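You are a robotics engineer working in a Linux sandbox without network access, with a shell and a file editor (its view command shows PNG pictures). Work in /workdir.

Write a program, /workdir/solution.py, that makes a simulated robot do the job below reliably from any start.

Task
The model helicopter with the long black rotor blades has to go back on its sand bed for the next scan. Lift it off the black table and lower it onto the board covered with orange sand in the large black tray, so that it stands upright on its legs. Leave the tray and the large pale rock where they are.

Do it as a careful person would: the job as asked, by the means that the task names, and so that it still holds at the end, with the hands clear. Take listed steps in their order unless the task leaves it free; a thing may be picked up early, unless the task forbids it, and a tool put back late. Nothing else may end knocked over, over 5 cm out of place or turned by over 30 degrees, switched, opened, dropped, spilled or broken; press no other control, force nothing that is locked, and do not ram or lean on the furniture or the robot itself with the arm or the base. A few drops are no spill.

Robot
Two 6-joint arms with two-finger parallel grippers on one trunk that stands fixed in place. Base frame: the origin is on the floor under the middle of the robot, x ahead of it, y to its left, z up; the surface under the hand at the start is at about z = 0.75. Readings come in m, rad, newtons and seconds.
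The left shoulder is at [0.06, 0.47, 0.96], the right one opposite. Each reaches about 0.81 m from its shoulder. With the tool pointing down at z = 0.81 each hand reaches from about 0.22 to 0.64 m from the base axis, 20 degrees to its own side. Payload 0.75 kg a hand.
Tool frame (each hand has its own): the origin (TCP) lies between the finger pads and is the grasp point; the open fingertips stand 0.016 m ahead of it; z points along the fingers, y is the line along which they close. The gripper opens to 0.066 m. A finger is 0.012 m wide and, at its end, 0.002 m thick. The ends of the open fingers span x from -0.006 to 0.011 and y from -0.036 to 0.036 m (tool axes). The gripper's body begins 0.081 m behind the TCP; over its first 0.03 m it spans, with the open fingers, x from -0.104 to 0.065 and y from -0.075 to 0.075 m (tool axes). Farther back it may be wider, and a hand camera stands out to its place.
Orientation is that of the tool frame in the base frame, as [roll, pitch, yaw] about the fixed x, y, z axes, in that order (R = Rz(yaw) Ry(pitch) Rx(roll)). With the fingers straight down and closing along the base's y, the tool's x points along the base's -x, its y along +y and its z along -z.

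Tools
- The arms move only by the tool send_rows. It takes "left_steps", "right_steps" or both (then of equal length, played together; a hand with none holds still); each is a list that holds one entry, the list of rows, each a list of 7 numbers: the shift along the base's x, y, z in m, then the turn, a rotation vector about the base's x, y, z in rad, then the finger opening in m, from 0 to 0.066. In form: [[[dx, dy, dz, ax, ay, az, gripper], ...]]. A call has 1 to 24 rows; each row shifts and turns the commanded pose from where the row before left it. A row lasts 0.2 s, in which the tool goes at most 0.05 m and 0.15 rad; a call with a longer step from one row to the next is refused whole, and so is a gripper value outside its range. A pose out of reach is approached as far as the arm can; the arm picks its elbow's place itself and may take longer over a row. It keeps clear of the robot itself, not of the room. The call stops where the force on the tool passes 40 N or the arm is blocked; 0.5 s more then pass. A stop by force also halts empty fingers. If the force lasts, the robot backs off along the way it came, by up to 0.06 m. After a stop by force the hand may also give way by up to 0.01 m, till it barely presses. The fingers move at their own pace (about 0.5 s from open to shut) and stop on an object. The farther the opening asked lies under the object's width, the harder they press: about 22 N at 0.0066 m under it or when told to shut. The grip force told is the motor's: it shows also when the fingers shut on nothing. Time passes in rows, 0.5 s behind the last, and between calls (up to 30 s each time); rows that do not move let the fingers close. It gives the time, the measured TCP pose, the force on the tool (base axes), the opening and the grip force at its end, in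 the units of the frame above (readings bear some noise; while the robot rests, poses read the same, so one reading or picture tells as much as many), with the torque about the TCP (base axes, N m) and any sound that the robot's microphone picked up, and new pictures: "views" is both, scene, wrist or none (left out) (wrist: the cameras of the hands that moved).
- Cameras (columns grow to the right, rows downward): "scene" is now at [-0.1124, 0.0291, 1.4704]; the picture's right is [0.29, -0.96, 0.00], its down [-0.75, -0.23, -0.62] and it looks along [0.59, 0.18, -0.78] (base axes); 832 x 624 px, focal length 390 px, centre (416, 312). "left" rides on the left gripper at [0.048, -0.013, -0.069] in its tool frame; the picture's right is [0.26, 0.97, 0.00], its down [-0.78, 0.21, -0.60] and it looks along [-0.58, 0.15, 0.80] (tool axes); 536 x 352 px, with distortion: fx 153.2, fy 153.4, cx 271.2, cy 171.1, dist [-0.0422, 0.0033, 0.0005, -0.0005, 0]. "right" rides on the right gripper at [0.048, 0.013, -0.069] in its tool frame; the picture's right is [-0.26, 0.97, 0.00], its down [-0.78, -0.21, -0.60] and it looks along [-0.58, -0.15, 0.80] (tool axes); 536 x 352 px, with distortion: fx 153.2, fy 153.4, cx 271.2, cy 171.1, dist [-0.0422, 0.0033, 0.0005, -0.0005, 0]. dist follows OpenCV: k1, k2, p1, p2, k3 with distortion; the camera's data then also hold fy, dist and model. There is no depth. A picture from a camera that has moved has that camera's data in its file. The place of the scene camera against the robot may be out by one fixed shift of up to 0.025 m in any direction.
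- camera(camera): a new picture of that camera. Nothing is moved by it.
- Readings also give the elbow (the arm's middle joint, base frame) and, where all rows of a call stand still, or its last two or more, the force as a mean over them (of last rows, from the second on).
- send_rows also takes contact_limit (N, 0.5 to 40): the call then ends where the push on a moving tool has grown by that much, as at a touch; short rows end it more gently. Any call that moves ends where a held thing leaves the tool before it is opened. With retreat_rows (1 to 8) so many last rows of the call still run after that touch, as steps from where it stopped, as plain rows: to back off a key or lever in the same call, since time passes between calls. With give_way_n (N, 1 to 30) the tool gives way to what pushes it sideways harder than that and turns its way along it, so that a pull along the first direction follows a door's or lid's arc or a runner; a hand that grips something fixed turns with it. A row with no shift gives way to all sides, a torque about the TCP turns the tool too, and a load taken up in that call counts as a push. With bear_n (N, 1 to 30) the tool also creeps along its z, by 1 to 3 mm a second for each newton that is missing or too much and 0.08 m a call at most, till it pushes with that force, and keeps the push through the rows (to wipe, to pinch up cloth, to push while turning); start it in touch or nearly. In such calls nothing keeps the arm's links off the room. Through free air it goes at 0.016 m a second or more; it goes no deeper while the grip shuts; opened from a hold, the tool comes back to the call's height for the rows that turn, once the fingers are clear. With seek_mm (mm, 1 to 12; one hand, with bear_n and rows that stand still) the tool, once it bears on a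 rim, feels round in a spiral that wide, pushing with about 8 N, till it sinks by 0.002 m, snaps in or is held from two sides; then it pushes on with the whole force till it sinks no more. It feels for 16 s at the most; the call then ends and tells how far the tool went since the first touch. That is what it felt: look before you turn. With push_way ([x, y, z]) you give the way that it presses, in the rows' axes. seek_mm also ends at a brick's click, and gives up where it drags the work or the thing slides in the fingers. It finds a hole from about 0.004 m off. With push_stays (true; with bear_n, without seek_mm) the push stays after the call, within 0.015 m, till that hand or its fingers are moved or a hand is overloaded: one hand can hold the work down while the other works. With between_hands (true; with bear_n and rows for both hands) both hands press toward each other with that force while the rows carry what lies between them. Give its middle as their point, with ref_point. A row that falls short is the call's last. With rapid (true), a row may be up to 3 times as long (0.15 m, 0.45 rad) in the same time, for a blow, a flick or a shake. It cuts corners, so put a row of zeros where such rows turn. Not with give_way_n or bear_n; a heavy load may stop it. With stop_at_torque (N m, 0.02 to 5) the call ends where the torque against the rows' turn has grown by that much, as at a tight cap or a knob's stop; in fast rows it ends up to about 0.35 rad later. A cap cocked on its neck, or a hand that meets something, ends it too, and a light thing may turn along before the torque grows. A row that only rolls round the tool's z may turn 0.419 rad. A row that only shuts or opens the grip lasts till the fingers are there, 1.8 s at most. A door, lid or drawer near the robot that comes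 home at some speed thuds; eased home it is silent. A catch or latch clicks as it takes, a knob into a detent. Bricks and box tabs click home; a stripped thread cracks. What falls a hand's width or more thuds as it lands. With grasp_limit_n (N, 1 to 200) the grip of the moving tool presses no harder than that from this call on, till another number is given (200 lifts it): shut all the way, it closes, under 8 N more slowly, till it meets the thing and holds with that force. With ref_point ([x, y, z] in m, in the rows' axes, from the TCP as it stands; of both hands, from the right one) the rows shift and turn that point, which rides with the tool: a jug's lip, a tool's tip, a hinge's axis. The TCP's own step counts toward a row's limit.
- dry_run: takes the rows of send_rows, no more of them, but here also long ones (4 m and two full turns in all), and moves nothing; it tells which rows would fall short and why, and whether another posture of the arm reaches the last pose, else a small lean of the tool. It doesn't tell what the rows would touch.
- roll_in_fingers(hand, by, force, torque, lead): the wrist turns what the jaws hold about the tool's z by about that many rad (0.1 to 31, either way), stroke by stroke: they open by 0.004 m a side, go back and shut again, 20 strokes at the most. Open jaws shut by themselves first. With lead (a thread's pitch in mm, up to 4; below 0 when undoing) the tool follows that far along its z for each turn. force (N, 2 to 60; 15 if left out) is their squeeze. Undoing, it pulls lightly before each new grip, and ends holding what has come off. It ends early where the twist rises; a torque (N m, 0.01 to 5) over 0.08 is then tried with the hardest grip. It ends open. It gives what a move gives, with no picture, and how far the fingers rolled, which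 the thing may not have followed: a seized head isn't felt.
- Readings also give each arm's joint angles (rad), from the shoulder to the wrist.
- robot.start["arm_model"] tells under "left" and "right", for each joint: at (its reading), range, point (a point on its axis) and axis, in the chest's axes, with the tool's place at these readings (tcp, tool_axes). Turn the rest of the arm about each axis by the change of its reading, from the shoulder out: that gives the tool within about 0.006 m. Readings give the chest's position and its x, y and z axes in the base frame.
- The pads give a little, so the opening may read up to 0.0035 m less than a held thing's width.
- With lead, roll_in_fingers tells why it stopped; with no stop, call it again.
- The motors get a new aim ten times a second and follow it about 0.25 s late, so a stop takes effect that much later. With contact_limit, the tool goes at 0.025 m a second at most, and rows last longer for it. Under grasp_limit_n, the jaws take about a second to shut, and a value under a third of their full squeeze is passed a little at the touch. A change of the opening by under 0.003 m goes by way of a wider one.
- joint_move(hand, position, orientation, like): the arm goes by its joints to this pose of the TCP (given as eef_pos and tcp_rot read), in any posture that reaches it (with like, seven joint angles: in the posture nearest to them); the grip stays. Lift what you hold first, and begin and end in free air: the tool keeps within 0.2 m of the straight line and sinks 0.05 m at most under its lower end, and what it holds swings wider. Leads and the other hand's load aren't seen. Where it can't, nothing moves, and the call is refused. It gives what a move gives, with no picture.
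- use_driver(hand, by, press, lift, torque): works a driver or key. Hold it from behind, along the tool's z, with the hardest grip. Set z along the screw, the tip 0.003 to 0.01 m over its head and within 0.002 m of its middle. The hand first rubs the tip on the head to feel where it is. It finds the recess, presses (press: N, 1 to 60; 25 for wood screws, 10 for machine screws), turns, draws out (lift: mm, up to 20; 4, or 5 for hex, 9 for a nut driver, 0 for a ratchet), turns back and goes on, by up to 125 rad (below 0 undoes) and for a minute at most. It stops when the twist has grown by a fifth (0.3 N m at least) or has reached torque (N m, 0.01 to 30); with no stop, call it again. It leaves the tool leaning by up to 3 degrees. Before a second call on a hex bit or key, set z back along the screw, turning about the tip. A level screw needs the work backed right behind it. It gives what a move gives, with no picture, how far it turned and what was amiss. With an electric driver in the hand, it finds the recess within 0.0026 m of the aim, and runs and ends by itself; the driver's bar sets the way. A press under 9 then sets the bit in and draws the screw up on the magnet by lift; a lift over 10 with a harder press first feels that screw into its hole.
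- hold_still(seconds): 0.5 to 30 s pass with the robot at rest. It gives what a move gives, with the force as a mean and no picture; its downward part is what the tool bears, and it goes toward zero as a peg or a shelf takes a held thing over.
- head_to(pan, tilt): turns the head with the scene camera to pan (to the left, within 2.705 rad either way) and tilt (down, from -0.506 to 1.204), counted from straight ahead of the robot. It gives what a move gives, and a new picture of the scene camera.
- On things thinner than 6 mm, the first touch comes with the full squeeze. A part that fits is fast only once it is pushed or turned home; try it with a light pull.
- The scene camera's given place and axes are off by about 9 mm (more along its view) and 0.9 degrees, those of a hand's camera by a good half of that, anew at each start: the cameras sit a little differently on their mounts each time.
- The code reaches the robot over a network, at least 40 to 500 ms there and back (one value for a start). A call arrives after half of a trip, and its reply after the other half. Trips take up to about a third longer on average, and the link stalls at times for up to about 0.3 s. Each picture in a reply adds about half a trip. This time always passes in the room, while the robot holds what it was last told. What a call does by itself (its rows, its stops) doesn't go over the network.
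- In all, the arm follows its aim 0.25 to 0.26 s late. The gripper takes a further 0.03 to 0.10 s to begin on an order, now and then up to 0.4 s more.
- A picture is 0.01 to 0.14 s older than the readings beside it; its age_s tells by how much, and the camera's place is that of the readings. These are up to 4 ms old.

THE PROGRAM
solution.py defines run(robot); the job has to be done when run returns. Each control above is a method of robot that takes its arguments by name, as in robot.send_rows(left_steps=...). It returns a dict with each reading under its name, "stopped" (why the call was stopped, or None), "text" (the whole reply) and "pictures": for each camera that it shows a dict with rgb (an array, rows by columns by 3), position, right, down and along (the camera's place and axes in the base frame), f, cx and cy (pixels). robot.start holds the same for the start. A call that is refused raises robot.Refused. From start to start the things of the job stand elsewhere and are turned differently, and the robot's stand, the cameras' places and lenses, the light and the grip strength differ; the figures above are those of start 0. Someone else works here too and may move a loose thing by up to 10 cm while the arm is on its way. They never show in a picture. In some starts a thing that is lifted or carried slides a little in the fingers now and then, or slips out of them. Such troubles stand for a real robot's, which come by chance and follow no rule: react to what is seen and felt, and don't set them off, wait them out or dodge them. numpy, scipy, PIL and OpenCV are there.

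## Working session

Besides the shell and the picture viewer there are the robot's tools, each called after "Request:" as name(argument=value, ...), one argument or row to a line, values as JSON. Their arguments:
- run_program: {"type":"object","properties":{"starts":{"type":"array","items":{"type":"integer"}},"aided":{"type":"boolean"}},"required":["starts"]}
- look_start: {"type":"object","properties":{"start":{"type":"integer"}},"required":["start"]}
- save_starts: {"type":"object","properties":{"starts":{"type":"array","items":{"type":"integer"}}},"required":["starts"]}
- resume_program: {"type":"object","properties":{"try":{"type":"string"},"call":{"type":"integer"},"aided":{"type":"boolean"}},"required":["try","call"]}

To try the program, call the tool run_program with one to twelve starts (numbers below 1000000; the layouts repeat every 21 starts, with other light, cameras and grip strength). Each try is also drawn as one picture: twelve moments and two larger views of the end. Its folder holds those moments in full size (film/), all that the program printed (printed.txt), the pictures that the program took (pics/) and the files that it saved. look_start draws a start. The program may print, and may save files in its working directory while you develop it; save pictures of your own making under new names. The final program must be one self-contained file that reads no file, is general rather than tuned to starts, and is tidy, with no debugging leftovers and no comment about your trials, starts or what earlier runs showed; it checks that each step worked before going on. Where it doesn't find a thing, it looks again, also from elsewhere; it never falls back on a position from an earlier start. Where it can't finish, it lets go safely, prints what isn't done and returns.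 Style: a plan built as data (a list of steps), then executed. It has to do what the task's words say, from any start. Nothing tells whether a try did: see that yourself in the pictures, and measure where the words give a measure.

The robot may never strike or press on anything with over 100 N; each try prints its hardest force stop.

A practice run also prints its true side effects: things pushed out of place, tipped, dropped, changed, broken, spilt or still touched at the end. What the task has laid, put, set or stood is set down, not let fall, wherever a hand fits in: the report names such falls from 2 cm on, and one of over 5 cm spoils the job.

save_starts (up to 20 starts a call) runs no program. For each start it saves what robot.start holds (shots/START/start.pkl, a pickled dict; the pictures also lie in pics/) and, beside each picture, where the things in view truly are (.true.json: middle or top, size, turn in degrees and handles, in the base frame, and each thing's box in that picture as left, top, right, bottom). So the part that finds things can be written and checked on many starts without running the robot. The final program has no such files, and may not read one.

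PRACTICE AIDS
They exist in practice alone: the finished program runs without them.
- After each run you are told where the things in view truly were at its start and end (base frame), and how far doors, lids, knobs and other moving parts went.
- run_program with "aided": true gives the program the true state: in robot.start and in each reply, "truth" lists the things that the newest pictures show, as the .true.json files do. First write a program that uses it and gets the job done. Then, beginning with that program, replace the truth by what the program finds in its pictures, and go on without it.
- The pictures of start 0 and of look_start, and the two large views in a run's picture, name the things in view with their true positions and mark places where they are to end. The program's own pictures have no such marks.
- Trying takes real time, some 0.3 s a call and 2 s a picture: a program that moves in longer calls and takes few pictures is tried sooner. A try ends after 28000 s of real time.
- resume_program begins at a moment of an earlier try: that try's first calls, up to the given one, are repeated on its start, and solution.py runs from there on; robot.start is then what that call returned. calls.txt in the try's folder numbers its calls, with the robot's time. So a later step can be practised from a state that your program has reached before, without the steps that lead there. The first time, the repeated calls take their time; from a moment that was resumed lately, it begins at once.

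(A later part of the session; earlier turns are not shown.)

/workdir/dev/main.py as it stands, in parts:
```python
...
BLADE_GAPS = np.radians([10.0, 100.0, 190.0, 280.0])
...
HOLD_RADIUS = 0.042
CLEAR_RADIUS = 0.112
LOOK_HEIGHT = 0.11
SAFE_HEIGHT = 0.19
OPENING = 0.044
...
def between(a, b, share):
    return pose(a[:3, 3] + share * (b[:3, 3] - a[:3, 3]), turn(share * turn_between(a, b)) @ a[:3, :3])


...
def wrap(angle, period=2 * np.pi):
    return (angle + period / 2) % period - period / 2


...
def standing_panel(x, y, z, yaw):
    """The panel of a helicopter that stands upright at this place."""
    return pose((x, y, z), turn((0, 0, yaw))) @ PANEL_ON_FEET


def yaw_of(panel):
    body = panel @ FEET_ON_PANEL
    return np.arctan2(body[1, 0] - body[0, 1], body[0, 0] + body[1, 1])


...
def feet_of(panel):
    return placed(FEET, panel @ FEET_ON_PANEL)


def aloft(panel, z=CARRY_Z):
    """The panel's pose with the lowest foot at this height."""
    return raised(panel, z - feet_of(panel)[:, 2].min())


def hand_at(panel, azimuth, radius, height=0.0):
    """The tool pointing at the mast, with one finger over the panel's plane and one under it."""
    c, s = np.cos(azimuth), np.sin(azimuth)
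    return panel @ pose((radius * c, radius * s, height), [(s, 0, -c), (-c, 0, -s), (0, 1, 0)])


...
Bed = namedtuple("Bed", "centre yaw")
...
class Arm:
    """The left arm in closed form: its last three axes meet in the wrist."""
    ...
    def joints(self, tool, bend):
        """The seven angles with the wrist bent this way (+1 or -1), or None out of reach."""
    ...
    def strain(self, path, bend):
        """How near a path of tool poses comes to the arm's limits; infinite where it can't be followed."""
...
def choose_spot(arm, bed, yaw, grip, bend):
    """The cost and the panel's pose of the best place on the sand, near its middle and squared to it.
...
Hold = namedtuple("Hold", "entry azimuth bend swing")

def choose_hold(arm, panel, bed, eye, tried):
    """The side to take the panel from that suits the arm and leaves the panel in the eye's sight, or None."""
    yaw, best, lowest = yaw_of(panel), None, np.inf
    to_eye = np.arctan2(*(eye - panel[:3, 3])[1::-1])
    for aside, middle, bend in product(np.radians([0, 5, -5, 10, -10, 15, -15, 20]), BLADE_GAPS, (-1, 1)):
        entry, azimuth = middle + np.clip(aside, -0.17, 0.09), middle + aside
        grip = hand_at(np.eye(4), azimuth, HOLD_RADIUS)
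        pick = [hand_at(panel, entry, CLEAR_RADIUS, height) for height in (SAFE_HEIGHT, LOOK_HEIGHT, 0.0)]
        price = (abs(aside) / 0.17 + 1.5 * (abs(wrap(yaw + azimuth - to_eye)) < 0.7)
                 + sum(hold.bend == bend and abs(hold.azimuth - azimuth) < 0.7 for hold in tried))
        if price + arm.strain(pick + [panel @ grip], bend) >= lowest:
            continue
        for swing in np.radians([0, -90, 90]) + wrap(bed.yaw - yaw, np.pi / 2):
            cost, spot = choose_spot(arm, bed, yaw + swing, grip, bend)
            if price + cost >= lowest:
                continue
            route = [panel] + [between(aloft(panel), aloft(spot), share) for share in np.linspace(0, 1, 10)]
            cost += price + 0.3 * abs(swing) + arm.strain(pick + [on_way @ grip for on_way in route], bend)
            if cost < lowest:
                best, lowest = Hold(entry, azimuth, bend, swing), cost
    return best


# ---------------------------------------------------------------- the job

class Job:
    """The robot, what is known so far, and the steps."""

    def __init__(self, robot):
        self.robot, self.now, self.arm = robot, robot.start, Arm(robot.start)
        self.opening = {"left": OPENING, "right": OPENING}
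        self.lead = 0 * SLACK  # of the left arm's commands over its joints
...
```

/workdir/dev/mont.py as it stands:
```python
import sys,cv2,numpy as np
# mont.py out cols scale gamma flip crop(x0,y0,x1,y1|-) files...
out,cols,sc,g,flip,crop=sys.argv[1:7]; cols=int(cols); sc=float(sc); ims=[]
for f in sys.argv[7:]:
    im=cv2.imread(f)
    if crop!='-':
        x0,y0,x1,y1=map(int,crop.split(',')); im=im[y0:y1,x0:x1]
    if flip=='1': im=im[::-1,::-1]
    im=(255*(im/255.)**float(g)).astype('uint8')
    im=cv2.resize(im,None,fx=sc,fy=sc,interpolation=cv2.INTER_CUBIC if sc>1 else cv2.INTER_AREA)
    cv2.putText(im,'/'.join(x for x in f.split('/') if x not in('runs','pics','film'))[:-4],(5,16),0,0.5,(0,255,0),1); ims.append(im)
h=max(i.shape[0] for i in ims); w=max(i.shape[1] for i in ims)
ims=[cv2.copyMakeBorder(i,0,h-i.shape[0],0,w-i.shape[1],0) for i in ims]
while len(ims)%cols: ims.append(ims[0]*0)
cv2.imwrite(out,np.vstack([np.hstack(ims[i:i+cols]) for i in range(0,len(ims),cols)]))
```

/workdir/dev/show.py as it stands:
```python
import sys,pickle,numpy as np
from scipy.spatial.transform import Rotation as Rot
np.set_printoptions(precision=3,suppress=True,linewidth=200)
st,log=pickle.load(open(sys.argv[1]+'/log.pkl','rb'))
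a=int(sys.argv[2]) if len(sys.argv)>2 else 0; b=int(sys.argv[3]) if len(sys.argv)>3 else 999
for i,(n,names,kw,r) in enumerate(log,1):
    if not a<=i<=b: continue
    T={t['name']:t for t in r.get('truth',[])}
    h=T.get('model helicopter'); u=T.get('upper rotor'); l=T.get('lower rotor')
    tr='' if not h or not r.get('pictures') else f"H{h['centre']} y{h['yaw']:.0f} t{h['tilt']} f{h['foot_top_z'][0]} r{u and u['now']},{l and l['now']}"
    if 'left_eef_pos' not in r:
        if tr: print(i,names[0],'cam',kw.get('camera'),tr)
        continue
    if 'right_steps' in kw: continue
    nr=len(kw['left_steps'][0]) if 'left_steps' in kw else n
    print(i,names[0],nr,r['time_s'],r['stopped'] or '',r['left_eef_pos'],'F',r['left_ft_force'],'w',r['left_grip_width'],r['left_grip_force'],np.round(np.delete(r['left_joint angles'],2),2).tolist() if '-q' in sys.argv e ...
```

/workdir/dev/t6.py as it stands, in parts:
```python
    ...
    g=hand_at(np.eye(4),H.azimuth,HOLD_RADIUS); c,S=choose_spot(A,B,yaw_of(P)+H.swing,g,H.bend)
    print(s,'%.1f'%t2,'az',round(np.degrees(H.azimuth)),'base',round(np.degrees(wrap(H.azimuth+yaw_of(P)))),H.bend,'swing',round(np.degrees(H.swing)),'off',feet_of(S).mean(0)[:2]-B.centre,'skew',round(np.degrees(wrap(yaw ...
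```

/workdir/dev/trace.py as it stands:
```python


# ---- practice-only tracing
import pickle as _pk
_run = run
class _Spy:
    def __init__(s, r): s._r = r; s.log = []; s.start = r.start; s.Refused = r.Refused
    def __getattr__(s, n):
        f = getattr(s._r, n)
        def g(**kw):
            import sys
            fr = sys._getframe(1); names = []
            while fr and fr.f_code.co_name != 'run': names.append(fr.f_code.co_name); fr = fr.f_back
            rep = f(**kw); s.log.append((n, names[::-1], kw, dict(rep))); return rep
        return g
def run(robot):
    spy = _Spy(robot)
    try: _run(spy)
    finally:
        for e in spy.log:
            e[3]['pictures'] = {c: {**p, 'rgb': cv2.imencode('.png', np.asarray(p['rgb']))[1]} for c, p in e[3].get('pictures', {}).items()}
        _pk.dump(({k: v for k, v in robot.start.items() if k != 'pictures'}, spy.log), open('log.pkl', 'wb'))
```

```bash
cd /workdir; cat > dev/t8.py <<'EOF'
import sys,time; sys.path.insert(0,'dev')
from main import *
import pickle,json,os
np.set_printoptions(precision=2,suppress=True,linewidth=170)
st=pickle.load(open('shots/0/start.pkl','rb')); arm=Arm(st)
for s in map(int,sys.argv[1:]):
    T={t['name']:t for c in ('left','right','scene') for t in json.load(open(f'shots/{s}/pics/000_{c}.true.json'))['things']}
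    h=T['model helicopter']; panel=standing_panel(*h['centre'][:2],0.75,np.radians(h['yaw']))
    bed=Bed(np.array(T['sandy wooden board']['top'][:2]),np.radians(-1)); yaw=yaw_of(panel); out=[]
    for aside, middle, bend in product(np.radians([0, 5, -5, 10, -10, 15, -15, 20]), BLADE_GAPS, (-1, 1)):
        entry, azimuth = middle + np.clip(aside, -0.17, 0.09), middle + aside
        grip = hand_at(np.eye(4), azimuth, HOLD_RADIUS)
        pick = [hand_at(panel, entry, CLEAR_RADIUS, height) for height in (SAFE_HEIGHT, LOOK_HEIGHT, 0.0)]+[panel@grip]
        s1=arm.strain(pick,bend)
        for swing in np.radians([0, -90, 90]) + wrap(bed.yaw - yaw, np.pi / 2):
            cost, spot = choose_spot(arm, bed, yaw + swing, grip, bend)
            if spot is None: continue
            route = [between(aloft(panel), aloft(spot), share)@grip for share in np.linspace(0, 1, 10)]
            s2=arm.strain(route,bend)
            if np.isfinite(s2) and all(arm.joints(p,bend) is not None for p in pick): out.append((round(abs(aside)/.17+cost+min(max(s1,s2),20),1),round(np.degrees(azimuth)),round(np.degrees(wrap(azimuth+yaw))),bend,round(np.degrees(swing)),round(s1,1),round(cost,1),round(s2,1),[arm.joints(p,bend)[[1,3,4,5,6]] for p in (pick[0],pick[2],route[-1])]))
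    print('==',s)
    for o in sorted(out,key=lambda o:o[0])[:9]: print(*o)
EOF
python dev/t8.py 0 4 7 19
```

```text
== 0
15.1 -5 -137 1 -49 8.7 4.9 1.5 [array([ 0.36,  1.5 , -1.49,  2.14,  0.18]), array([ 0.62,  1.79, -1.19,  2.01,  0.79]), array([ 0.93,  0.84, -1.78,  1.05,  0.16])]
21.5 295 163 -1 -49 inf 0.0 17.1 [array([-1.  ,  2.52,  1.85, -0.47,  2.76]), array([-0.6 ,  3.11,  0.3 , -0.88, -1.86]), array([ 0.7 ,  1.16, -1.08, -0.46, -0.69])]
22.2 300 168 -1 -49 inf 0.1 6.6 [array([-1.  ,  2.52,  1.85, -0.47,  2.76]), array([-0.6 ,  3.11,  0.3 , -0.88, -1.86]), array([ 0.68,  1.21, -0.81, -0.38, -0.94])]
23.4 210 78 1 41 inf 1.3 0.8 [array([0.41, 1.21, 1.4 , 2.19, 3.09]), array([0.61, 1.52, 1.06, 2.06, 2.49]), array([0.69, 1.13, 1.9 , 0.32, 2.8 ])]
23.7 205 73 1 41 inf 2.2 0.6 [array([0.41, 1.21, 1.4 , 2.19, 3.09]), array([0.61, 1.52, 1.06, 2.06, 2.49]), array([0.67, 1.16, 1.88, 0.38, 2.82])]
23.9 0 -132 1 -49 8.7 14.2 3.0 [array([ 0.36,  1.5 , -1.49,  2.14,  0.18]), array([ 0.62,  1.79, -1.19,  2.01,  0.79]), array([ 0.96,  0.79, -1.75,  1.14,  0.13])]
24.6 270 138 -1 -49 inf 3.5 12.2 [array([-0.93,  2.47, -1.76, -0.77,  0.07]), array([-0.44,  2.99, -1.17, -1.19, -1.12]), array([ 0.81,  0.93, -1.58, -0.89, -0.21])]
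25.4 200 68 1 41 inf 4.4 1.1 [array([0.41, 1.21, 1.4 , 2.19, 3.09]), array([0.61, 1.52, 1.06, 2.06, 2.49]), array([0.66, 1.18, 1.83, 0.49, 2.86])]
27.1 270 138 1 -49 inf 6.0 12.2 [array([-0.93,  2.47,  1.38,  0.77, -3.07]), array([-0.44,  2.99,  1.97,  1.19,  2.02]), array([0.81, 0.93, 1.57, 0.89, 2.93])]
== 4
11.7 190 158 -1 -59 3.8 7.9 1.8 [array([-0.39,  2.17, -1.03, -0.2 , -0.47]), array([-0.03,  2.6 , -0.14, -0.9 , -1.4 ]), array([ 0.86,  0.83, -1.59, -0.63,  0.04])]
14.9 185 153 -1 -59 0.3 12.2 2.2 [array([-0.36,  2.16, -1.27, -0.39, -0.26]), array([-0.  ,  2.59, -0.4 , -0.95, -1.26]), array([ 0.87,  0.81, -1.59, -0.72,  0.04])]
24.2 205 173 -1 -59 inf 2.6 1.8 [array([-0.4 ,  2.17,  0.37, -0.1 , -1.85]), array([-0.04,  2.6 ,  0.14, -0.88, -1.57]), array([ 0.83,  0.87, -1.58, -0.3 ,  0.03])]
24.7 200 168 -1 -59 inf 3.7 0.4 [array([-0.4 ,  2.17,  0.37, -0.1 , -1.85]), array([-0.04,  2.6 ,  0.14, -0.88, -1.57]), array([ 0.81,  0.91, -1.53, -0.4 , -0.03])]
24.8 210 178 -1 -59 inf 2.8 1.9 [array([-0.4 ,  2.17,  0.37, -0.1 , -1.85]), array([-0.04,  2.6 ,  0.14, -0.88, -1.57]), array([ 0.83,  0.86, -1.63, -0.32,  0.06])]
25.7 195 163 -1 -59 inf 5.2 1.9 [array([-0.4 ,  2.17,  0.3 , -0.09, -1.79]), array([-0.04,  2.6 ,  0.13, -0.88, -1.56]), array([ 0.86,  0.82, -1.61, -0.52,  0.06])]
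== 7
3.2 -5 -116 1 -70 1.4 0.3 0.0 [array([ 0.74,  0.85, -1.66,  2.02, -0.13]), array([ 0.87,  1.27, -1.4 ,  1.99,  0.48]), array([ 0.87,  0.95, -1.82,  1.05,  0.23])]
3.3 285 174 -1 -70 2.8 0.0 0.0 [array([-0.54,  2.31,  1.22, -0.33, -2.86]), array([-0.1 ,  2.75,  0.26, -1.01, -1.81]), array([ 0.66,  1.22, -1.34, -0.74, -0.49])]
3.6 0 -111 1 -70 1.4 1.2 0.6 [array([ 0.74,  0.85, -1.66,  2.02, -0.13]), array([ 0.87,  1.27, -1.4 ,  1.99,  0.48]), array([ 0.91,  0.9 , -1.8 ,  1.09,  0.21])]
3.6 270 159 -1 -70 1.8 0.8 0.2 [array([-0.53,  2.28, -1.41, -0.36, -0.31]), array([-0.11,  2.7 , -0.59, -0.99, -1.37]), array([ 0.8 ,  0.93, -1.6 , -1.03, -0.22])]
3.8 290 179 -1 -70 2.8 0.0 0.0 [array([-0.54,  2.31,  1.23, -0.34, -2.87]), array([-0.1 ,  2.75,  0.27, -1.01, -1.81]), array([ 0.62,  1.3 , -1.2 , -0.65, -0.62])]
4.3 295 -176 -1 -70 2.8 0.0 0.0 [array([-0.54,  2.31,  1.23, -0.34, -2.87]), array([-0.1 ,  2.75,  0.27, -1.01, -1.81]), array([ 0.59,  1.37, -1.02, -0.56, -0.78])]
4.9 300 -171 -1 -70 2.8 0.0 0.0 [array([-0.54,  2.31,  1.23, -0.34, -2.87]), array([-0.1 ,  2.75,  0.27, -1.01, -1.81]), array([ 0.56,  1.42, -0.8 , -0.5 , -0.99])]
5.3 270 159 1 -70 1.8 2.5 1.4 [array([-0.53,  2.28,  1.74,  0.36,  2.84]), array([-0.11,  2.7 ,  2.56,  0.99,  1.77]), array([0.76, 1.01, 1.58, 0.96, 2.88])]
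5.5 265 154 -1 -70 1.8 2.2 0.6 [array([-0.53,  2.28, -1.41, -0.36, -0.31]), array([-0.11,  2.7 , -0.59, -0.99, -1.37]), array([ 0.82,  0.9 , -1.62, -1.09, -0.18])]
== 19
6.0 185 133 -1 -39 1.4 4.0 0.7 [array([-0.47,  2.24, -1.6 , -1.2 , -0.08]), array([-0.08,  2.69, -1.36, -1.33, -0.95]), array([ 0.83,  0.89, -1.57, -0.83, -0.01])]
6.2 190 138 -1 -39 4.1 2.1 0.7 [array([-0.56,  2.29, -1.6 , -1.05, -0.04]), array([-0.17,  2.77, -1.23, -1.25, -0.97]), array([ 0.82,  0.91, -1.56, -0.73, -0.02])]
7.9 175 123 -1 51 0.4 4.0 2.4 [array([-0.38,  2.18, -1.6 , -1.31, -0.11]), array([-0.  ,  2.6 , -1.45, -1.4 , -0.92]), array([ 0.86,  0.85,  1.57, -0.93, -2.92])]
9.5 180 128 -1 -39 0.4 7.3 1.2 [array([-0.38,  2.18, -1.6 , -1.31, -0.11]), array([-0.  ,  2.6 , -1.45, -1.4 , -0.92]), array([ 0.85,  0.86, -1.58, -0.92,  0.  ])]
16.0 180 128 -1 51 0.4 10.6 4.4 [array([-0.38,  2.18, -1.6 , -1.31, -0.11]), array([-0.  ,  2.6 , -1.45, -1.4 , -0.92]), array([ 0.89,  0.79,  1.62, -1.08, -2.96])]
16.0 175 123 -1 -39 0.4 12.2 2.2 [array([-0.38,  2.18, -1.6 , -1.31, -0.11]), array([-0.  ,  2.6 , -1.45, -1.4 , -0.92]), array([ 0.88,  0.81, -1.59, -1.02,  0.02])]
17.0 270 -142 -1 -129 12.4 3.5 0.4 [array([ 0.08,  1.68,  1.72, -1.77, -3.01]), array([ 0.34,  2.02,  1.85, -1.69, -2.41]), array([ 0.81,  0.93, -1.58, -0.89, -0.21])]
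20.6 280 -132 -1 -129 inf 0.6 4.0 [array([ 0.25,  1.46,  1.72, -1.91, -3.06]), array([ 0.48,  1.81,  1.92, -1.82, -2.47]), array([ 0.79,  0.98, -1.49, -0.74, -0.3 ])]
20.9 265 -147 -1 -129 12.4 6.9 0.8 [array([ 0.08,  1.68,  1.72, -1.77, -3.01]), array([ 0.34,  2.02,  1.85, -1.69, -2.41]), array([ 0.83,  0.88, -1.62, -0.98, -0.17])]
```

```bash
cd /workdir; python - <<'EOF'
import re
s=open('dev/main.py').read()
a=s.index('def choose_hold'); b=s.index('# ---------------------------------------------------------------- the job')
s=s[:a]+'''def choose_hold(arm, panel, bed, eye, tried):
    """The way to take the panel that suits the arm and leaves it in the eye's sight, or None."""
    def hidden(frame, azimuth):
        return abs(wrap(yaw_of(frame) + azimuth - np.arctan2(*(eye - frame[:3, 3])[1::-1]))) < 0.7

    def way_down(entry):
        return [hand_at(panel, entry, CLEAR_RADIUS, height) for height in (SAFE_HEIGHT, LOOK_HEIGHT, 0.05, 0.0)]

    yaw, best, lowest = yaw_of(panel), None, np.inf
    for middle, bend in product(BLADE_GAPS, (-1, 1)):
        entry_cost, entry = min((abs(aside) / 0.17 + arm.strain(way_down(middle + aside), bend), middle + aside)
                                for aside in np.radians([-10, -5, 0, 5, 10]))
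        entry_cost += sum(hold.bend == bend and abs(hold.entry - middle) < 0.5 for hold in tried)
        for azimuth, swing in product(middle + np.radians(np.arange(-15, 21, 5)),
                                      np.radians([0, -90, 90]) + wrap(bed.yaw - yaw, np.pi / 2)):
            cost = entry_cost + abs(azimuth - middle) / 0.17 + 0.3 * abs(swing) + hidden(panel, azimuth)
            if cost >= lowest:
                continue
            grip = hand_at(np.eye(4), azimuth, HOLD_RADIUS)
            spot_cost, spot = choose_spot(arm, bed, yaw + swing, grip, bend)
            if cost + spot_cost >= lowest:
                continue
            route = [panel] + [between(aloft(panel), aloft(spot), share) for share in np.linspace(0, 1, 10)]
            cost += spot_cost + 4 * hidden(spot, azimuth)
            cost += arm.strain(way_down(entry)[-1:] + [on_way @ grip for on_way in route], bend)
            if cost < lowest:
                best, lowest = Hold(entry, azimuth, bend, swing), cost
    return best


'''+s[b:]
s=s.replace('SAFE_HEIGHT = 0.19','SAFE_HEIGHT = 0.15')
open('dev/main.py','w').write(s)
t=open('dev/t6.py').read().replace("'az',round","'entry',round(np.degrees(H.entry)),'az',round")
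open('dev/t6.py','w').write(t)
EOF
python dev/t6.py
cat > dev/t9.py <<'EOF'
import sys,time; sys.path.insert(0,'dev')
from main import *
import pickle,json,os
from multiprocessing import Pool
st=pickle.load(open('shots/0/start.pkl','rb')); A=Arm(st)
L=[]
for s in sorted(int(x) for x in os.listdir('shots') if os.path.exists(f'shots/{x}/start.pkl')):
    T={t['name']:t for c in ('left','right','scene') for t in json.load(open(f'shots/{s}/pics/000_{c}.true.json'))['things']}
    L.append((s,T['model helicopter'],T['sandy wooden board']['top'][:2]))
def f(i):
    r=np.random.default_rng(i); s,h,b=L[i%len(L)]; a=r.uniform(0,6.28); d=r.uniform(0.03,0.11)
    xy=np.array(h['centre'][:2])+d*np.array([np.cos(a),np.sin(a)]); yaw=h['yaw']+r.uniform(-20,20)
    P=standing_panel(*xy,0.75,np.radians(yaw)); B=Bed(np.array(b)+r.normal(0,.012,2),np.radians(-1))
    H=choose_hold(A,P,B,np.array([-.1,.02,1.47]),[])
    if H is None: return (s,xy.round(2),round(yaw),None)
    g=hand_at(np.eye(4),H.azimuth,HOLD_RADIUS); c,S=choose_spot(A,B,yaw_of(P)+H.swing,g,H.bend)
    return (s,xy.round(2),round(yaw),(feet_of(S).mean(0)[0]-B.centre[0]).round(3))
with Pool(4) as p: R=p.map(f,range(340))
print([r for r in R if r[3] is None]); import collections; print(collections.Counter(r[3] for r in R))
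EOF
nproc; time python dev/t9.py
```

```text
[ 0.3  0.2  0.   1.1 -1.  -0.6  0.4]
0 0.5 entry 200 az 210 base 78 1 swing 41 off [-0.015  0.   ] skew 0 d 0.532 rho 0.453 [-0.245  0.55   0.     1.632  1.072  1.996  2.452]
2 1.0 entry 280 az 295 base -154 -1 swing -92 off [-0.015  0.   ] skew 0 d 0.554 rho 0.270 [ 1.03   0.133  0.     2.402  1.336 -1.303 -2.269]
4 0.6 entry 185 az 200 base 168 -1 swing -59 off [-0.03   0.011] skew 3 d 0.558 rho 0.217 [ 0.153 -0.004  0.     2.587 -0.4   -0.948 -1.263]
5 0.2 entry 10 az 10 base 126 1 swing -27 off [0. 0.] skew 0 d 0.546 rho 0.296 [-0.432  0.394  0.     2.314  1.789  1.588  1.906]
6 0.4 entry 190 az 205 base 137 -1 swing -23 off [0. 0.] skew 0 d 0.550 rho 0.365 [-0.451  0.338  0.     2.031 -1.572 -1.423 -0.703]
7 0.5 entry 270 az 280 base 169 -1 swing -70 off [ 0. -0.] skew 0 d 0.535 rho 0.184 [-0.134 -0.106  0.     2.7   -0.6   -0.993 -1.361]
8 0.6 entry 0 az 5 base 127 1 swing -33 off [0. 0.] skew 0 d 0.562 rho 0.203 [-0.619  0.236  0.     2.653  1.53   1.674  1.717]
9 0.5 entry 10 az 20 base 127 1 swing -18 off [0. 0.] skew 0 d 0.560 rho 0.348 [-0.405  0.482  0.     2.113  1.678  1.63   2.027]
10 0.4 entry 200 az 195 base 111 -1 swing -7 off [0. 0.] skew 0 d 0.543 rho 0.306 [-0.596  0.186  0.     2.263 -1.76  -1.57  -0.818]
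11 0.6 entry 280 az 290 base 110 1 swing -1 off [ 0. -0.] skew 0 d 0.548 rho 0.388 [-0.338  0.404  0.     1.939  1.396  1.621  2.25 ]
12 0.4 entry 280 az 280 base 101 1 swing -2 off [0. 0.] skew 0 d 0.525 rho 0.362 [-0.347  0.345  0.     2.046  1.4    1.607  2.205]
13 0.2 entry 290 az 280 base 77 1 swing 22 off [ 0. -0.] skew 0 d 0.535 rho 0.372 [-0.525  0.381  0.     2.01   1.084  1.895  2.099]
14 0.2 entry 110 az 105 base 86 1 swing 18 off [0. 0.] skew 0 d 0.550 rho 0.380 [-0.382  0.51   0.     1.984  1.32   1.842  2.318]
15 0.1 entry 10 az 10 base 142 -1 swing -43 off [0. 0.] skew 0 d 0.546 rho 0.242 [-0.235  0.312  0.     2.515 -0.901 -1.482 -1.414]
17 0.5 entry 280 az 280 base 94 1 swing 5 off [ 0. -0.] skew 0 d 0.535 rho 0.376 [-0.469  0.377  0.     1.988  1.221  1.776  2.186]
18 0.5 entry 280 az 280 base 104 1 swing -5 off [ 0. -0.] skew 0 d 0.535 rho 0.326 [-0.416  0.262  0.     2.189  1.385  1.607  2.143]
19 0.7 entry 180 az 190 base 138 -1 swing -39 off [-0.015  0.01 ] skew 3 d 0.559 rho 0.214 [-0.475 -0.     0.     2.6   -1.46  -1.4   -0.923]
2
[(19, array([0.35, 0.35]), -36, None), (13, array([0.35, 0.36]), 149, None), (19, array([0.35, 0.35]), -42, None), (8, array([0.37, 0.38]), 137, None), (17, array([0.35, 0.38]), 157, None), (13, array([0.32, 0.38]), 139, None)]
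Counter({np.float64(0.0): 247, np.float64(-0.015): 73, np.float64(-0.03): 12, None: 6, np.float64(-0.045): 2})
real	1m37.392s
user	2m55.371s
sys	0m0.226s
```

```bash
cd /workdir; sed -i 's/0.3 \* abs(swing) + hidden(panel, azimuth)/0.6 * abs(swing) + 1.5 * hidden(panel, azimuth)/' dev/main.py; python dev/t6.py | cut -c1-110; cat dev/main.py dev/trace.py > solution.py
```

```text
[ 0.3  0.2  0.   1.1 -1.  -0.6  0.4]
0 0.6 entry 200 az 210 base 78 1 swing 41 off [-0.015  0.   ] skew 0 d 0.532 rho 0.453 [-0.245  0.55   0.     
2 1.4 entry 195 az 210 base 121 -1 swing -2 off [-0.015  0.01 ] skew 0 d 0.562 rho 0.381 [-0.341  0.371  0.   
4 0.6 entry 185 az 200 base 168 -1 swing -59 off [-0.03   0.011] skew 3 d 0.558 rho 0.217 [ 0.153 -0.004  0.  
5 0.2 entry 10 az 10 base 126 1 swing -27 off [0. 0.] skew 0 d 0.546 rho 0.296 [-0.432  0.394  0.     2.314  1
6 0.3 entry 190 az 205 base 137 -1 swing -23 off [0. 0.] skew 0 d 0.550 rho 0.365 [-0.451  0.338  0.     2.031
7 0.6 entry 270 az 280 base 169 -1 swing -70 off [ 0. -0.] skew 0 d 0.535 rho 0.184 [-0.134 -0.106  0.     2.7
8 0.6 entry 0 az 5 base 127 1 swing -33 off [0. 0.] skew 0 d 0.562 rho 0.203 [-0.619  0.236  0.     2.653  1.5
9 0.4 entry 10 az 20 base 127 1 swing -18 off [0. 0.] skew 0 d 0.560 rho 0.348 [-0.405  0.482  0.     2.113  1
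10 0.3 entry 200 az 195 base 111 -1 swing -7 off [0. 0.] skew 0 d 0.543 rho 0.306 [-0.596  0.186  0.     2.263
11 0.7 entry 280 az 290 base 110 1 swing -1 off [ 0. -0.] skew 0 d 0.548 rho 0.388 [-0.338  0.404  0.     1.93
12 0.5 entry 280 az 280 base 101 1 swing -2 off [0. 0.] skew 0 d 0.525 rho 0.362 [-0.347  0.345  0.     2.046 
13 0.2 entry 290 az 280 base 77 1 swing 22 off [ 0. -0.] skew 0 d 0.535 rho 0.372 [-0.525  0.381  0.     2.01 
14 0.2 entry 110 az 105 base 86 1 swing 18 off [0. 0.] skew 0 d 0.550 rho 0.380 [-0.382  0.51   0.     1.984  
15 0.1 entry 10 az 10 base 142 -1 swing -43 off [0. 0.] skew 0 d 0.546 rho 0.242 [-0.235  0.312  0.     2.515 
17 0.5 entry 280 az 280 base 94 1 swing 5 off [ 0. -0.] skew 0 d 0.535 rho 0.376 [-0.469  0.377  0.     1.988 
18 0.6 entry 280 az 280 base 104 1 swing -5 off [ 0. -0.] skew 0 d 0.535 rho 0.326 [-0.416  0.262  0.     2.18
19 0.7 entry 180 az 190 base 138 -1 swing -39 off [-0.015  0.01 ] skew 3 d 0.559 rho 0.214 [-0.475 -0.     0. 
```

Request:
run_program(
  starts=[2,0],
  aided=true,
)

```text
start 2: the program ran to its end; ended at 94 s after 48 calls; force stops 0; side effects: none; picture: runs/006_start2/film.png
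truly, at the start (base frame, m): model helicopter middle [0.489, 0.311, 0.869], turned -89.0 degrees; sandy wooden board top [0.607, -0.094, 0.767], turned -91.0 degrees; upper rotor middle [0.498, 0.304, 0.927], turned to 0.0 degrees (shut 0.0, open 360.0); lower rotor middle [0.494, 0.307, 0.897], turned to -0.0 degrees (shut 0.0, open 360.0); tape strip middle [0.329, 0.025, 0.75], turned -90.0 degrees; tape strip middle [0.413, 0.117, 0.75], turned 0.0 degrees; lens flap middle [0.349, -0.341, 0.9], turned to 170.0 degrees (shut 0.0, open 170.0)
truly, at the end (base frame, m): model helicopter middle [0.611, -0.09, 0.893], turned 179.0 degrees; sandy wooden board top [0.607, -0.094, 0.767], turned -91.0 degrees; upper rotor middle [0.604, -0.099, 0.951], turned to -3.3 degrees (shut 0.0, open 360.0); lower rotor middle [0.607, -0.096, 0.92], turned to 3.3 degrees (shut 0.0, open 360.0); mode dial middle [0.33, -0.462, 0.844], turned to 0.0 degrees (shut 0.0, open 120.0); lens flap middle [0.349, -0.341, 0.9], turned to 170.0 degrees (shut 0.0, open 170.0); camera power switch middle [0.408, -0.46, 0.843], slid to 0.0 (shut 0.0, open 0.01); shutter button middle [0.4, -0.425, 0.839], slid to -0.0 (shut 0.0, open 0.002); battery lid middle [0.433, -0.43, 0.827], turned to -0.0 degrees (shut 0.0, open 110.0); camera middle [0.376, -0.412, 0.804], turned -170.0 degrees; zoom ring middle [0.358, -0.39, 0.8], turned to 0.0 degrees (shut 0.0, open 70.0); battery lid latch middle [0.454, -0.419, 0.806], slid to 0.0 (shut 0.0, open 0.014); wooden board middle [0.607, -0.094, 0.768], turned -91.0 degrees
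truly, parts that move: upper rotor turns from 0 (shut) to 360 (open) degrees: 0 at the start, -3.4 to 0.1 on the way, -3.3 at the end; lower rotor turns from 0 (shut) to 360 (open) degrees: -0 at the start, -0.1 to 3.3 on the way, 3.3 at the end; lens flap turns from 0 (shut) to 170 (open) degrees: 170 at the start, 170 to 170 on the way, 170 at the end; mode dial turns from 0 (shut) to 120 (open) degrees: 0 at the start, 0 to 0 on the way, 0 at the end; shutter button slides from 0 (shut) to 2 (open) mm: -0 at the start, -0 to -0 on the way, -0 at the end; zoom ring turns from 0 (shut) to 70 (open) degrees: 0 at the start, 0 to 0 on the way, 0 at the end; camera power switch slides from 0 (shut) to 10 (open) mm: 0 at the start, 0 to 0 on the way, 0 at the end; battery lid turns from 0 (shut) to 110 (open) degrees: -0 at the start, -0 to -0 on the way, -0 at the end
Done: it stands with its feet 28 mm inside the sand's edge, leaning by 0.2 degrees.

start 0: the program ran to its end; ended at 272 s after 113 calls; force stops 0; side effects: none; picture: runs/006_start0/film.png
truly, at the start (base frame, m): model helicopter middle [0.38, 0.312, 0.869], turned -132.0 degrees; sandy wooden board top [0.557, -0.094, 0.767], turned -91.0 degrees; upper rotor middle [0.382, 0.301, 0.927], turned to 0.0 degrees (shut 0.0, open 360.0); tape strip middle [0.28, 0.024, 0.75], turned -90.0 degrees; lower rotor middle [0.381, 0.305, 0.897], turned to -0.0 degrees (shut 0.0, open 360.0); tape strip middle [0.363, 0.117, 0.75], turned 0.0 degrees; wooden board middle [0.557, -0.094, 0.768], turned -91.0 degrees; black tray middle [0.557, -0.094, 0.772], turned -91.0 degrees; lens flap middle [0.299, -0.341, 0.9], turned to 170.0 degrees (shut 0.0, open 170.0); zoom ring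 middle [0.308, -0.39, 0.8], turned to 0.0 degrees (shut 0.0, open 70.0); shutter button middle [0.35, -0.425, 0.839], slid to -0.0 (shut 0.0, open 0.002); battery lid middle [0.382, -0.43, 0.827], turned to -0.0 degrees (shut 0.0, open 110.0); battery lid latch middle [0.404, -0.419, 0.806], slid to 0.0 (shut 0.0, open 0.014); camera middle [0.326, -0.412, 0.804], turned -170.0 degrees; camera power switch middle [0.358, -0.461, 0.843], slid to 0.0 (shut 0.0, open 0.01)
truly, at the end (base frame, m): model helicopter middle [0.38, 0.312, 0.869], turned -132.0 degrees; sandy wooden board top [0.557, -0.094, 0.767], turned -91.0 degrees; upper rotor middle [0.382, 0.301, 0.927], turned to 0.0 degrees (shut 0.0, open 360.0); lower rotor middle [0.381, 0.305, 0.897], turned to -0.0 degrees (shut 0.0, open 360.0); lens flap middle [0.299, -0.341, 0.9], turned to 170.0 degrees (shut 0.0, open 170.0); mode dial middle [0.28, -0.462, 0.844], turned to 0.0 degrees (shut 0.0, open 120.0); camera power switch middle [0.358, -0.461, 0.843], slid to 0.0 (shut 0.0, open 0.01); shutter button middle [0.35, -0.425, 0.839], slid to -0.0 (shut 0.0, open 0.002); battery lid middle [0.382, -0.43, 0.827], turned to -0.0 degrees (shut 0.0, open 110.0); camera middle [0.326, -0.412, 0.804], turned -170.0 degrees; zoom ring middle [0.308, -0.39, 0.8], turned to 0.0 degrees (shut 0.0, open 70.0)
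truly, parts that move: upper rotor turns from 0 (shut) to 360 (open) degrees: 0 at the start, 0 to 0 on the way, 0 at the end; lower rotor turns from 0 (shut) to 360 (open) degrees: -0 at the start, -0 to -0 on the way, -0 at the end; lens flap turns from 0 (shut) to 170 (open) degrees: 170 at the start, 170 to 170 on the way, 170 at the end; zoom ring turns from 0 (shut) to 70 (open) degrees: 0 at the start, 0 to 0 on the way, 0 at the end; shutter button slides from 0 (shut) to 2 (open) mm: -0 at the start, -0 to -0 on the way, -0 at the end; battery lid turns from 0 (shut) to 110 (open) degrees: -0 at the start, -0 to -0 on the way, -0 at the end; battery lid latch slides from 0 (shut) to 14 (open) mm: 0 at the start, 0 to 0 on the way, 0 at the end; camera power switch slides from 0 (shut) to 10 (open) mm: 0 at the start, 0 to 0 on the way, 0 at the end
Could not measure its panel against the hand: the helicopter is not under the hand
Could not measure its panel against the hand: the helicopter is not under the hand
Could not measure its panel against the hand: the helicopter is not under the hand
Could not measure its panel against the hand: the helicopter is not under the hand
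Could not measure its panel against the hand: the helicopter is not under the hand
Could not measure its panel against the hand: the helicopter is not under the hand
Could not measure its panel against the hand: the helicopter is not under the hand
Could not measure its panel against the hand: the helicopter is not under the hand
Could not measure its panel against the hand: the helicopter is not under the hand
Could not measure its panel against the hand: the helicopter is not under the hand
Not done: the helicopter is not known to stand upright on the sand.
```

```bash
cd /workdir; python dev/show.py runs/006_start2 0 99; python dev/show.py runs/006_start0 0 26; ls runs/006_start0/pics | grep left | head; python dev/mont.py pics/m.png 2 1.3 0.8 0 - $(ls runs/006_start0/pics/*left.png | sed -n 2,5p)
```

```text
4 execute 5 8.4  [0.3953, 0.2696, 1.0972] F [-13.0, 7.8, -10.7] w 0.0441 0.0  
5 execute 15 12.1  [0.3034, 0.5618, 1.2031] F [-8.4, -4.6, -14.2] w 0.0441 0.1  
6 execute head_to 13.2  [0.3034, 0.562, 1.2034] F [-7.9, -5.4, -11.4] w 0.0441 0.0  H[0.489, 0.311, 0.869] y-89 t0 f0.75 r0.0,-0.0
7 execute cam scene H[0.489, 0.311, 0.869] y-89 t0 f0.75 r0.0,-0.0
8 execute cam scene H[0.489, 0.311, 0.869] y-89 t0 f0.75 r0.0,-0.0
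9 execute cam scene H[0.489, 0.311, 0.869] y-89 t0 f0.75 r0.0,-0.0
10 execute joint_move 22.8  [0.3951, 0.2478, 1.1338] F [3.5, -1.1, 5.0] w 0.0441 0.1  
11 execute 4 24.2  [0.3898, 0.2519, 1.0872] F [2.1, -0.1, 5.6] w 0.0441 0.1  
12 execute cam left H[0.489, 0.311, 0.869] y-89 t0 f0.75 r0.0,-0.0
13 execute 4 26.5  [0.3909, 0.2661, 1.0978] F [4.8, -11.5, -1.4] w 0.0441 0.0  
14 execute cam left H[0.489, 0.311, 0.869] y-89 t0 f0.75 r0.0,-0.0
15 execute cam scene H[0.489, 0.311, 0.869] y-89 t0 f0.75 r0.0,-0.0
16 execute 11 38.2  [0.3787, 0.2808, 0.989] F [2.5, -1.9, 5.4] w 0.0441 0.1  
17 execute cam scene H[0.489, 0.311, 0.869] y-89 t0 f0.75 r0.0,-0.0
18 execute 12 42.0  [0.4498, 0.2761, 0.9784] F [-6.4, 9.6, 3.5] w 0.0441 0.0  
19 execute cam scene H[0.489, 0.311, 0.869] y-89 t0 f0.75 r0.0,-0.0
20 execute 4 44.3  [0.4514, 0.2755, 0.9845] F [-5.5, 4.0, 7.9] w 0.0026 29.1  
21 execute 11 47.1  [0.4508, 0.2769, 1.0536] F [0.2, -0.6, -13.1] w 0.0025 29.2  
22 execute 3 48.3  [0.4514, 0.2759, 1.0613] F [0.3, -0.4, -13.5] w 0.0025 29.0  
23 execute cam scene H[0.493, 0.308, 0.946] y-90 t1 f0.825 r0.1,-0.1
24 execute 16 52.8  [0.4852, 0.1602, 1.0594] F [-9.8, 11.4, -3.1] w 0.0025 29.4  
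25 execute cam scene H[0.536, 0.173, 0.944] y-119 t1 f0.822 r0.1,-0.1
26 execute 16 57.3  [0.526, 0.0458, 1.0566] F [-14.1, 11.8, -2.1] w 0.0025 28.8  
27 execute cam scene H[0.576, 0.04, 0.939] y-149 t1 f0.817 r-0.2,0.2
28 execute 17 64.3  [0.5695, -0.0686, 1.0576] F [-19.0, 16.2, -2.1] w 0.0025 28.6  
29 execute cam scene H[0.622, -0.092, 0.949] y-178 t2 f0.825 r-3.2,3.2
30 execute cam scene H[0.622, -0.092, 0.95] y-178 t2 f0.825 r-3.2,3.2
31 execute 7 69.4  [0.5604, -0.0705, 1.0292] F [0.5, -3.0, 0.8] w 0.0025 28.3  
32 execute cam scene H[0.612, -0.092, 0.92] y179 t1 f0.799 r-3.4,3.3
33 execute 3 71.2  [0.5601, -0.0703, 1.0229] F [2.3, -4.6, 1.8] w 0.0025 29.1  
34 execute 3 72.4  [0.5601, -0.0702, 1.0176] F [1.7, -3.7, 1.3] w 0.0025 29.0  
35 execute 3 73.6  [0.5596, -0.0694, 1.0115] F [2.2, -3.5, 2.9] w 0.0025 29.0  
36 execute 3 74.8  [0.5597, -0.0695, 1.0064] F [4.8, -3.7, 1.4] w 0.0025 28.9  
37 execute 3 76.0  [0.5593, -0.069, 1.0052] F [0.3, -0.2, 4.5] w 0.0025 29.3  
38 execute 3 77.2  [0.5587, -0.069, 1.0044] F [5.0, -5.1, 5.2] w 0.0025 28.7  
39 execute 3 78.4  [0.5587, -0.069, 1.0032] F [-1.1, 0.2, 6.3] w 0.0026 29.0  
40 execute 3 79.6  [0.5588, -0.0692, 1.002] F [-3.8, 2.0, 8.8] w 0.0026 29.3  
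41 execute 1 80.4  [0.5584, -0.0688, 1.0009] F [-4.1, 3.3, 3.6] w 0.0026 29.2  
42 execute cam scene H[0.609, -0.09, 0.89] y178 t0 f0.77 r-3.3,3.3
43 execute 4 84.7  [0.5586, -0.0687, 0.9989] F [-10.0, 8.2, 4.0] w 0.0435 0.0  
44 execute 5 86.3  [0.5513, -0.0526, 0.9985] F [18.2, -16.6, -4.8] w 0.0435 0.0  
45 execute 7 88.3  [0.5412, -0.0223, 1.002] F [16.4, -14.8, -5.5] w 0.0435 0.1  
46 execute 7 90.3  [0.5272, 0.0115, 1.0034] F [15.2, -11.1, -5.7] w 0.0435 0.0  
47 execute 13 93.5  [0.5338, 0.0094, 1.1924] F [0.5, -0.1, -7.5] w 0.0435 0.0  
48 execute cam scene H[0.611, -0.09, 0.893] y179 t1 f0.771 r-3.3,3.3
4 execute 17 12.2  [0.3039, 0.5625, 1.2014] F [-9.3, -5.2, -14.2] w 0.0443 0.1  
5 execute head_to 13.5  [0.304, 0.5626, 1.2016] F [-8.0, -5.5, -13.2] w 0.0443 0.1  H[0.38, 0.312, 0.869] y-132 t0 f0.75 r0.0,-0.0
6 execute cam scene H[0.38, 0.312, 0.869] y-132 t0 f0.75 r0.0,-0.0
7 execute cam scene H[0.38, 0.312, 0.869] y-132 t0 f0.75 r0.0,-0.0
8 execute cam scene H[0.38, 0.312, 0.869] y-132 t0 f0.75 r0.0,-0.0
9 execute joint_move 21.2  [0.3901, 0.3687, 1.1344] F [2.3, 0.1, 3.3] w 0.0443 0.0  
10 execute 4 22.8  [0.3872, 0.3719, 1.0928] F [4.0, -0.1, 5.3] w 0.0443 0.1  
11 execute cam left H[0.38, 0.312, 0.869] y-132 t0 f0.75 r0.0,-0.0
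12 execute 4 31.6  [0.3873, 0.3725, 1.0898] F [-0.5, 0.4, 1.7] w 0.0443 0.0  
13 execute 8 33.9  [0.3907, 0.3731, 1.1908] F [-0.1, -2.0, -8.9] w 0.0443 0.0  
15 execute joint_move 38.6  [0.3042, 0.5602, 1.19] F [1.7, -1.7, -6.6] w 0.0443 0.1  
16 execute head_to 39.8  [0.3041, 0.5604, 1.1904] F [1.6, -1.0, -5.3] w 0.0443 0.0  H[0.38, 0.312, 0.869] y-132 t0 f0.75 r0.0,-0.0
17 execute cam scene H[0.38, 0.312, 0.869] y-132 t0 f0.75 r0.0,-0.0
18 execute cam scene H[0.38, 0.312, 0.869] y-132 t0 f0.75 r0.0,-0.0
19 execute cam scene H[0.38, 0.312, 0.869] y-132 t0 f0.75 r0.0,-0.0
20 execute joint_move 47.3  [0.3889, 0.3696, 1.1339] F [2.0, 0.4, 5.0] w 0.0443 0.0  
21 execute 4 48.9  [0.3857, 0.3726, 1.0922] F [1.6, 0.5, 5.6] w 0.0443 0.0  
22 execute cam left H[0.38, 0.312, 0.869] y-132 t0 f0.75 r0.0,-0.0
23 execute 4 57.8  [0.3855, 0.3726, 1.0903] F [-0.8, -1.1, 4.0] w 0.0443 0.1  
24 execute 8 60.1  [0.3897, 0.3733, 1.1915] F [0.5, -0.4, -8.8] w 0.0443 0.1  
26 execute joint_move 64.8  [0.3041, 0.5604, 1.1903] F [1.4, 0.7, -4.4] w 0.0443 0.1  
000_left.json
000_left.png
013_left.json
013_left.png
027_left.json
027_left.png
041_left.json
041_left.png
055_left.json
055_left.png
```

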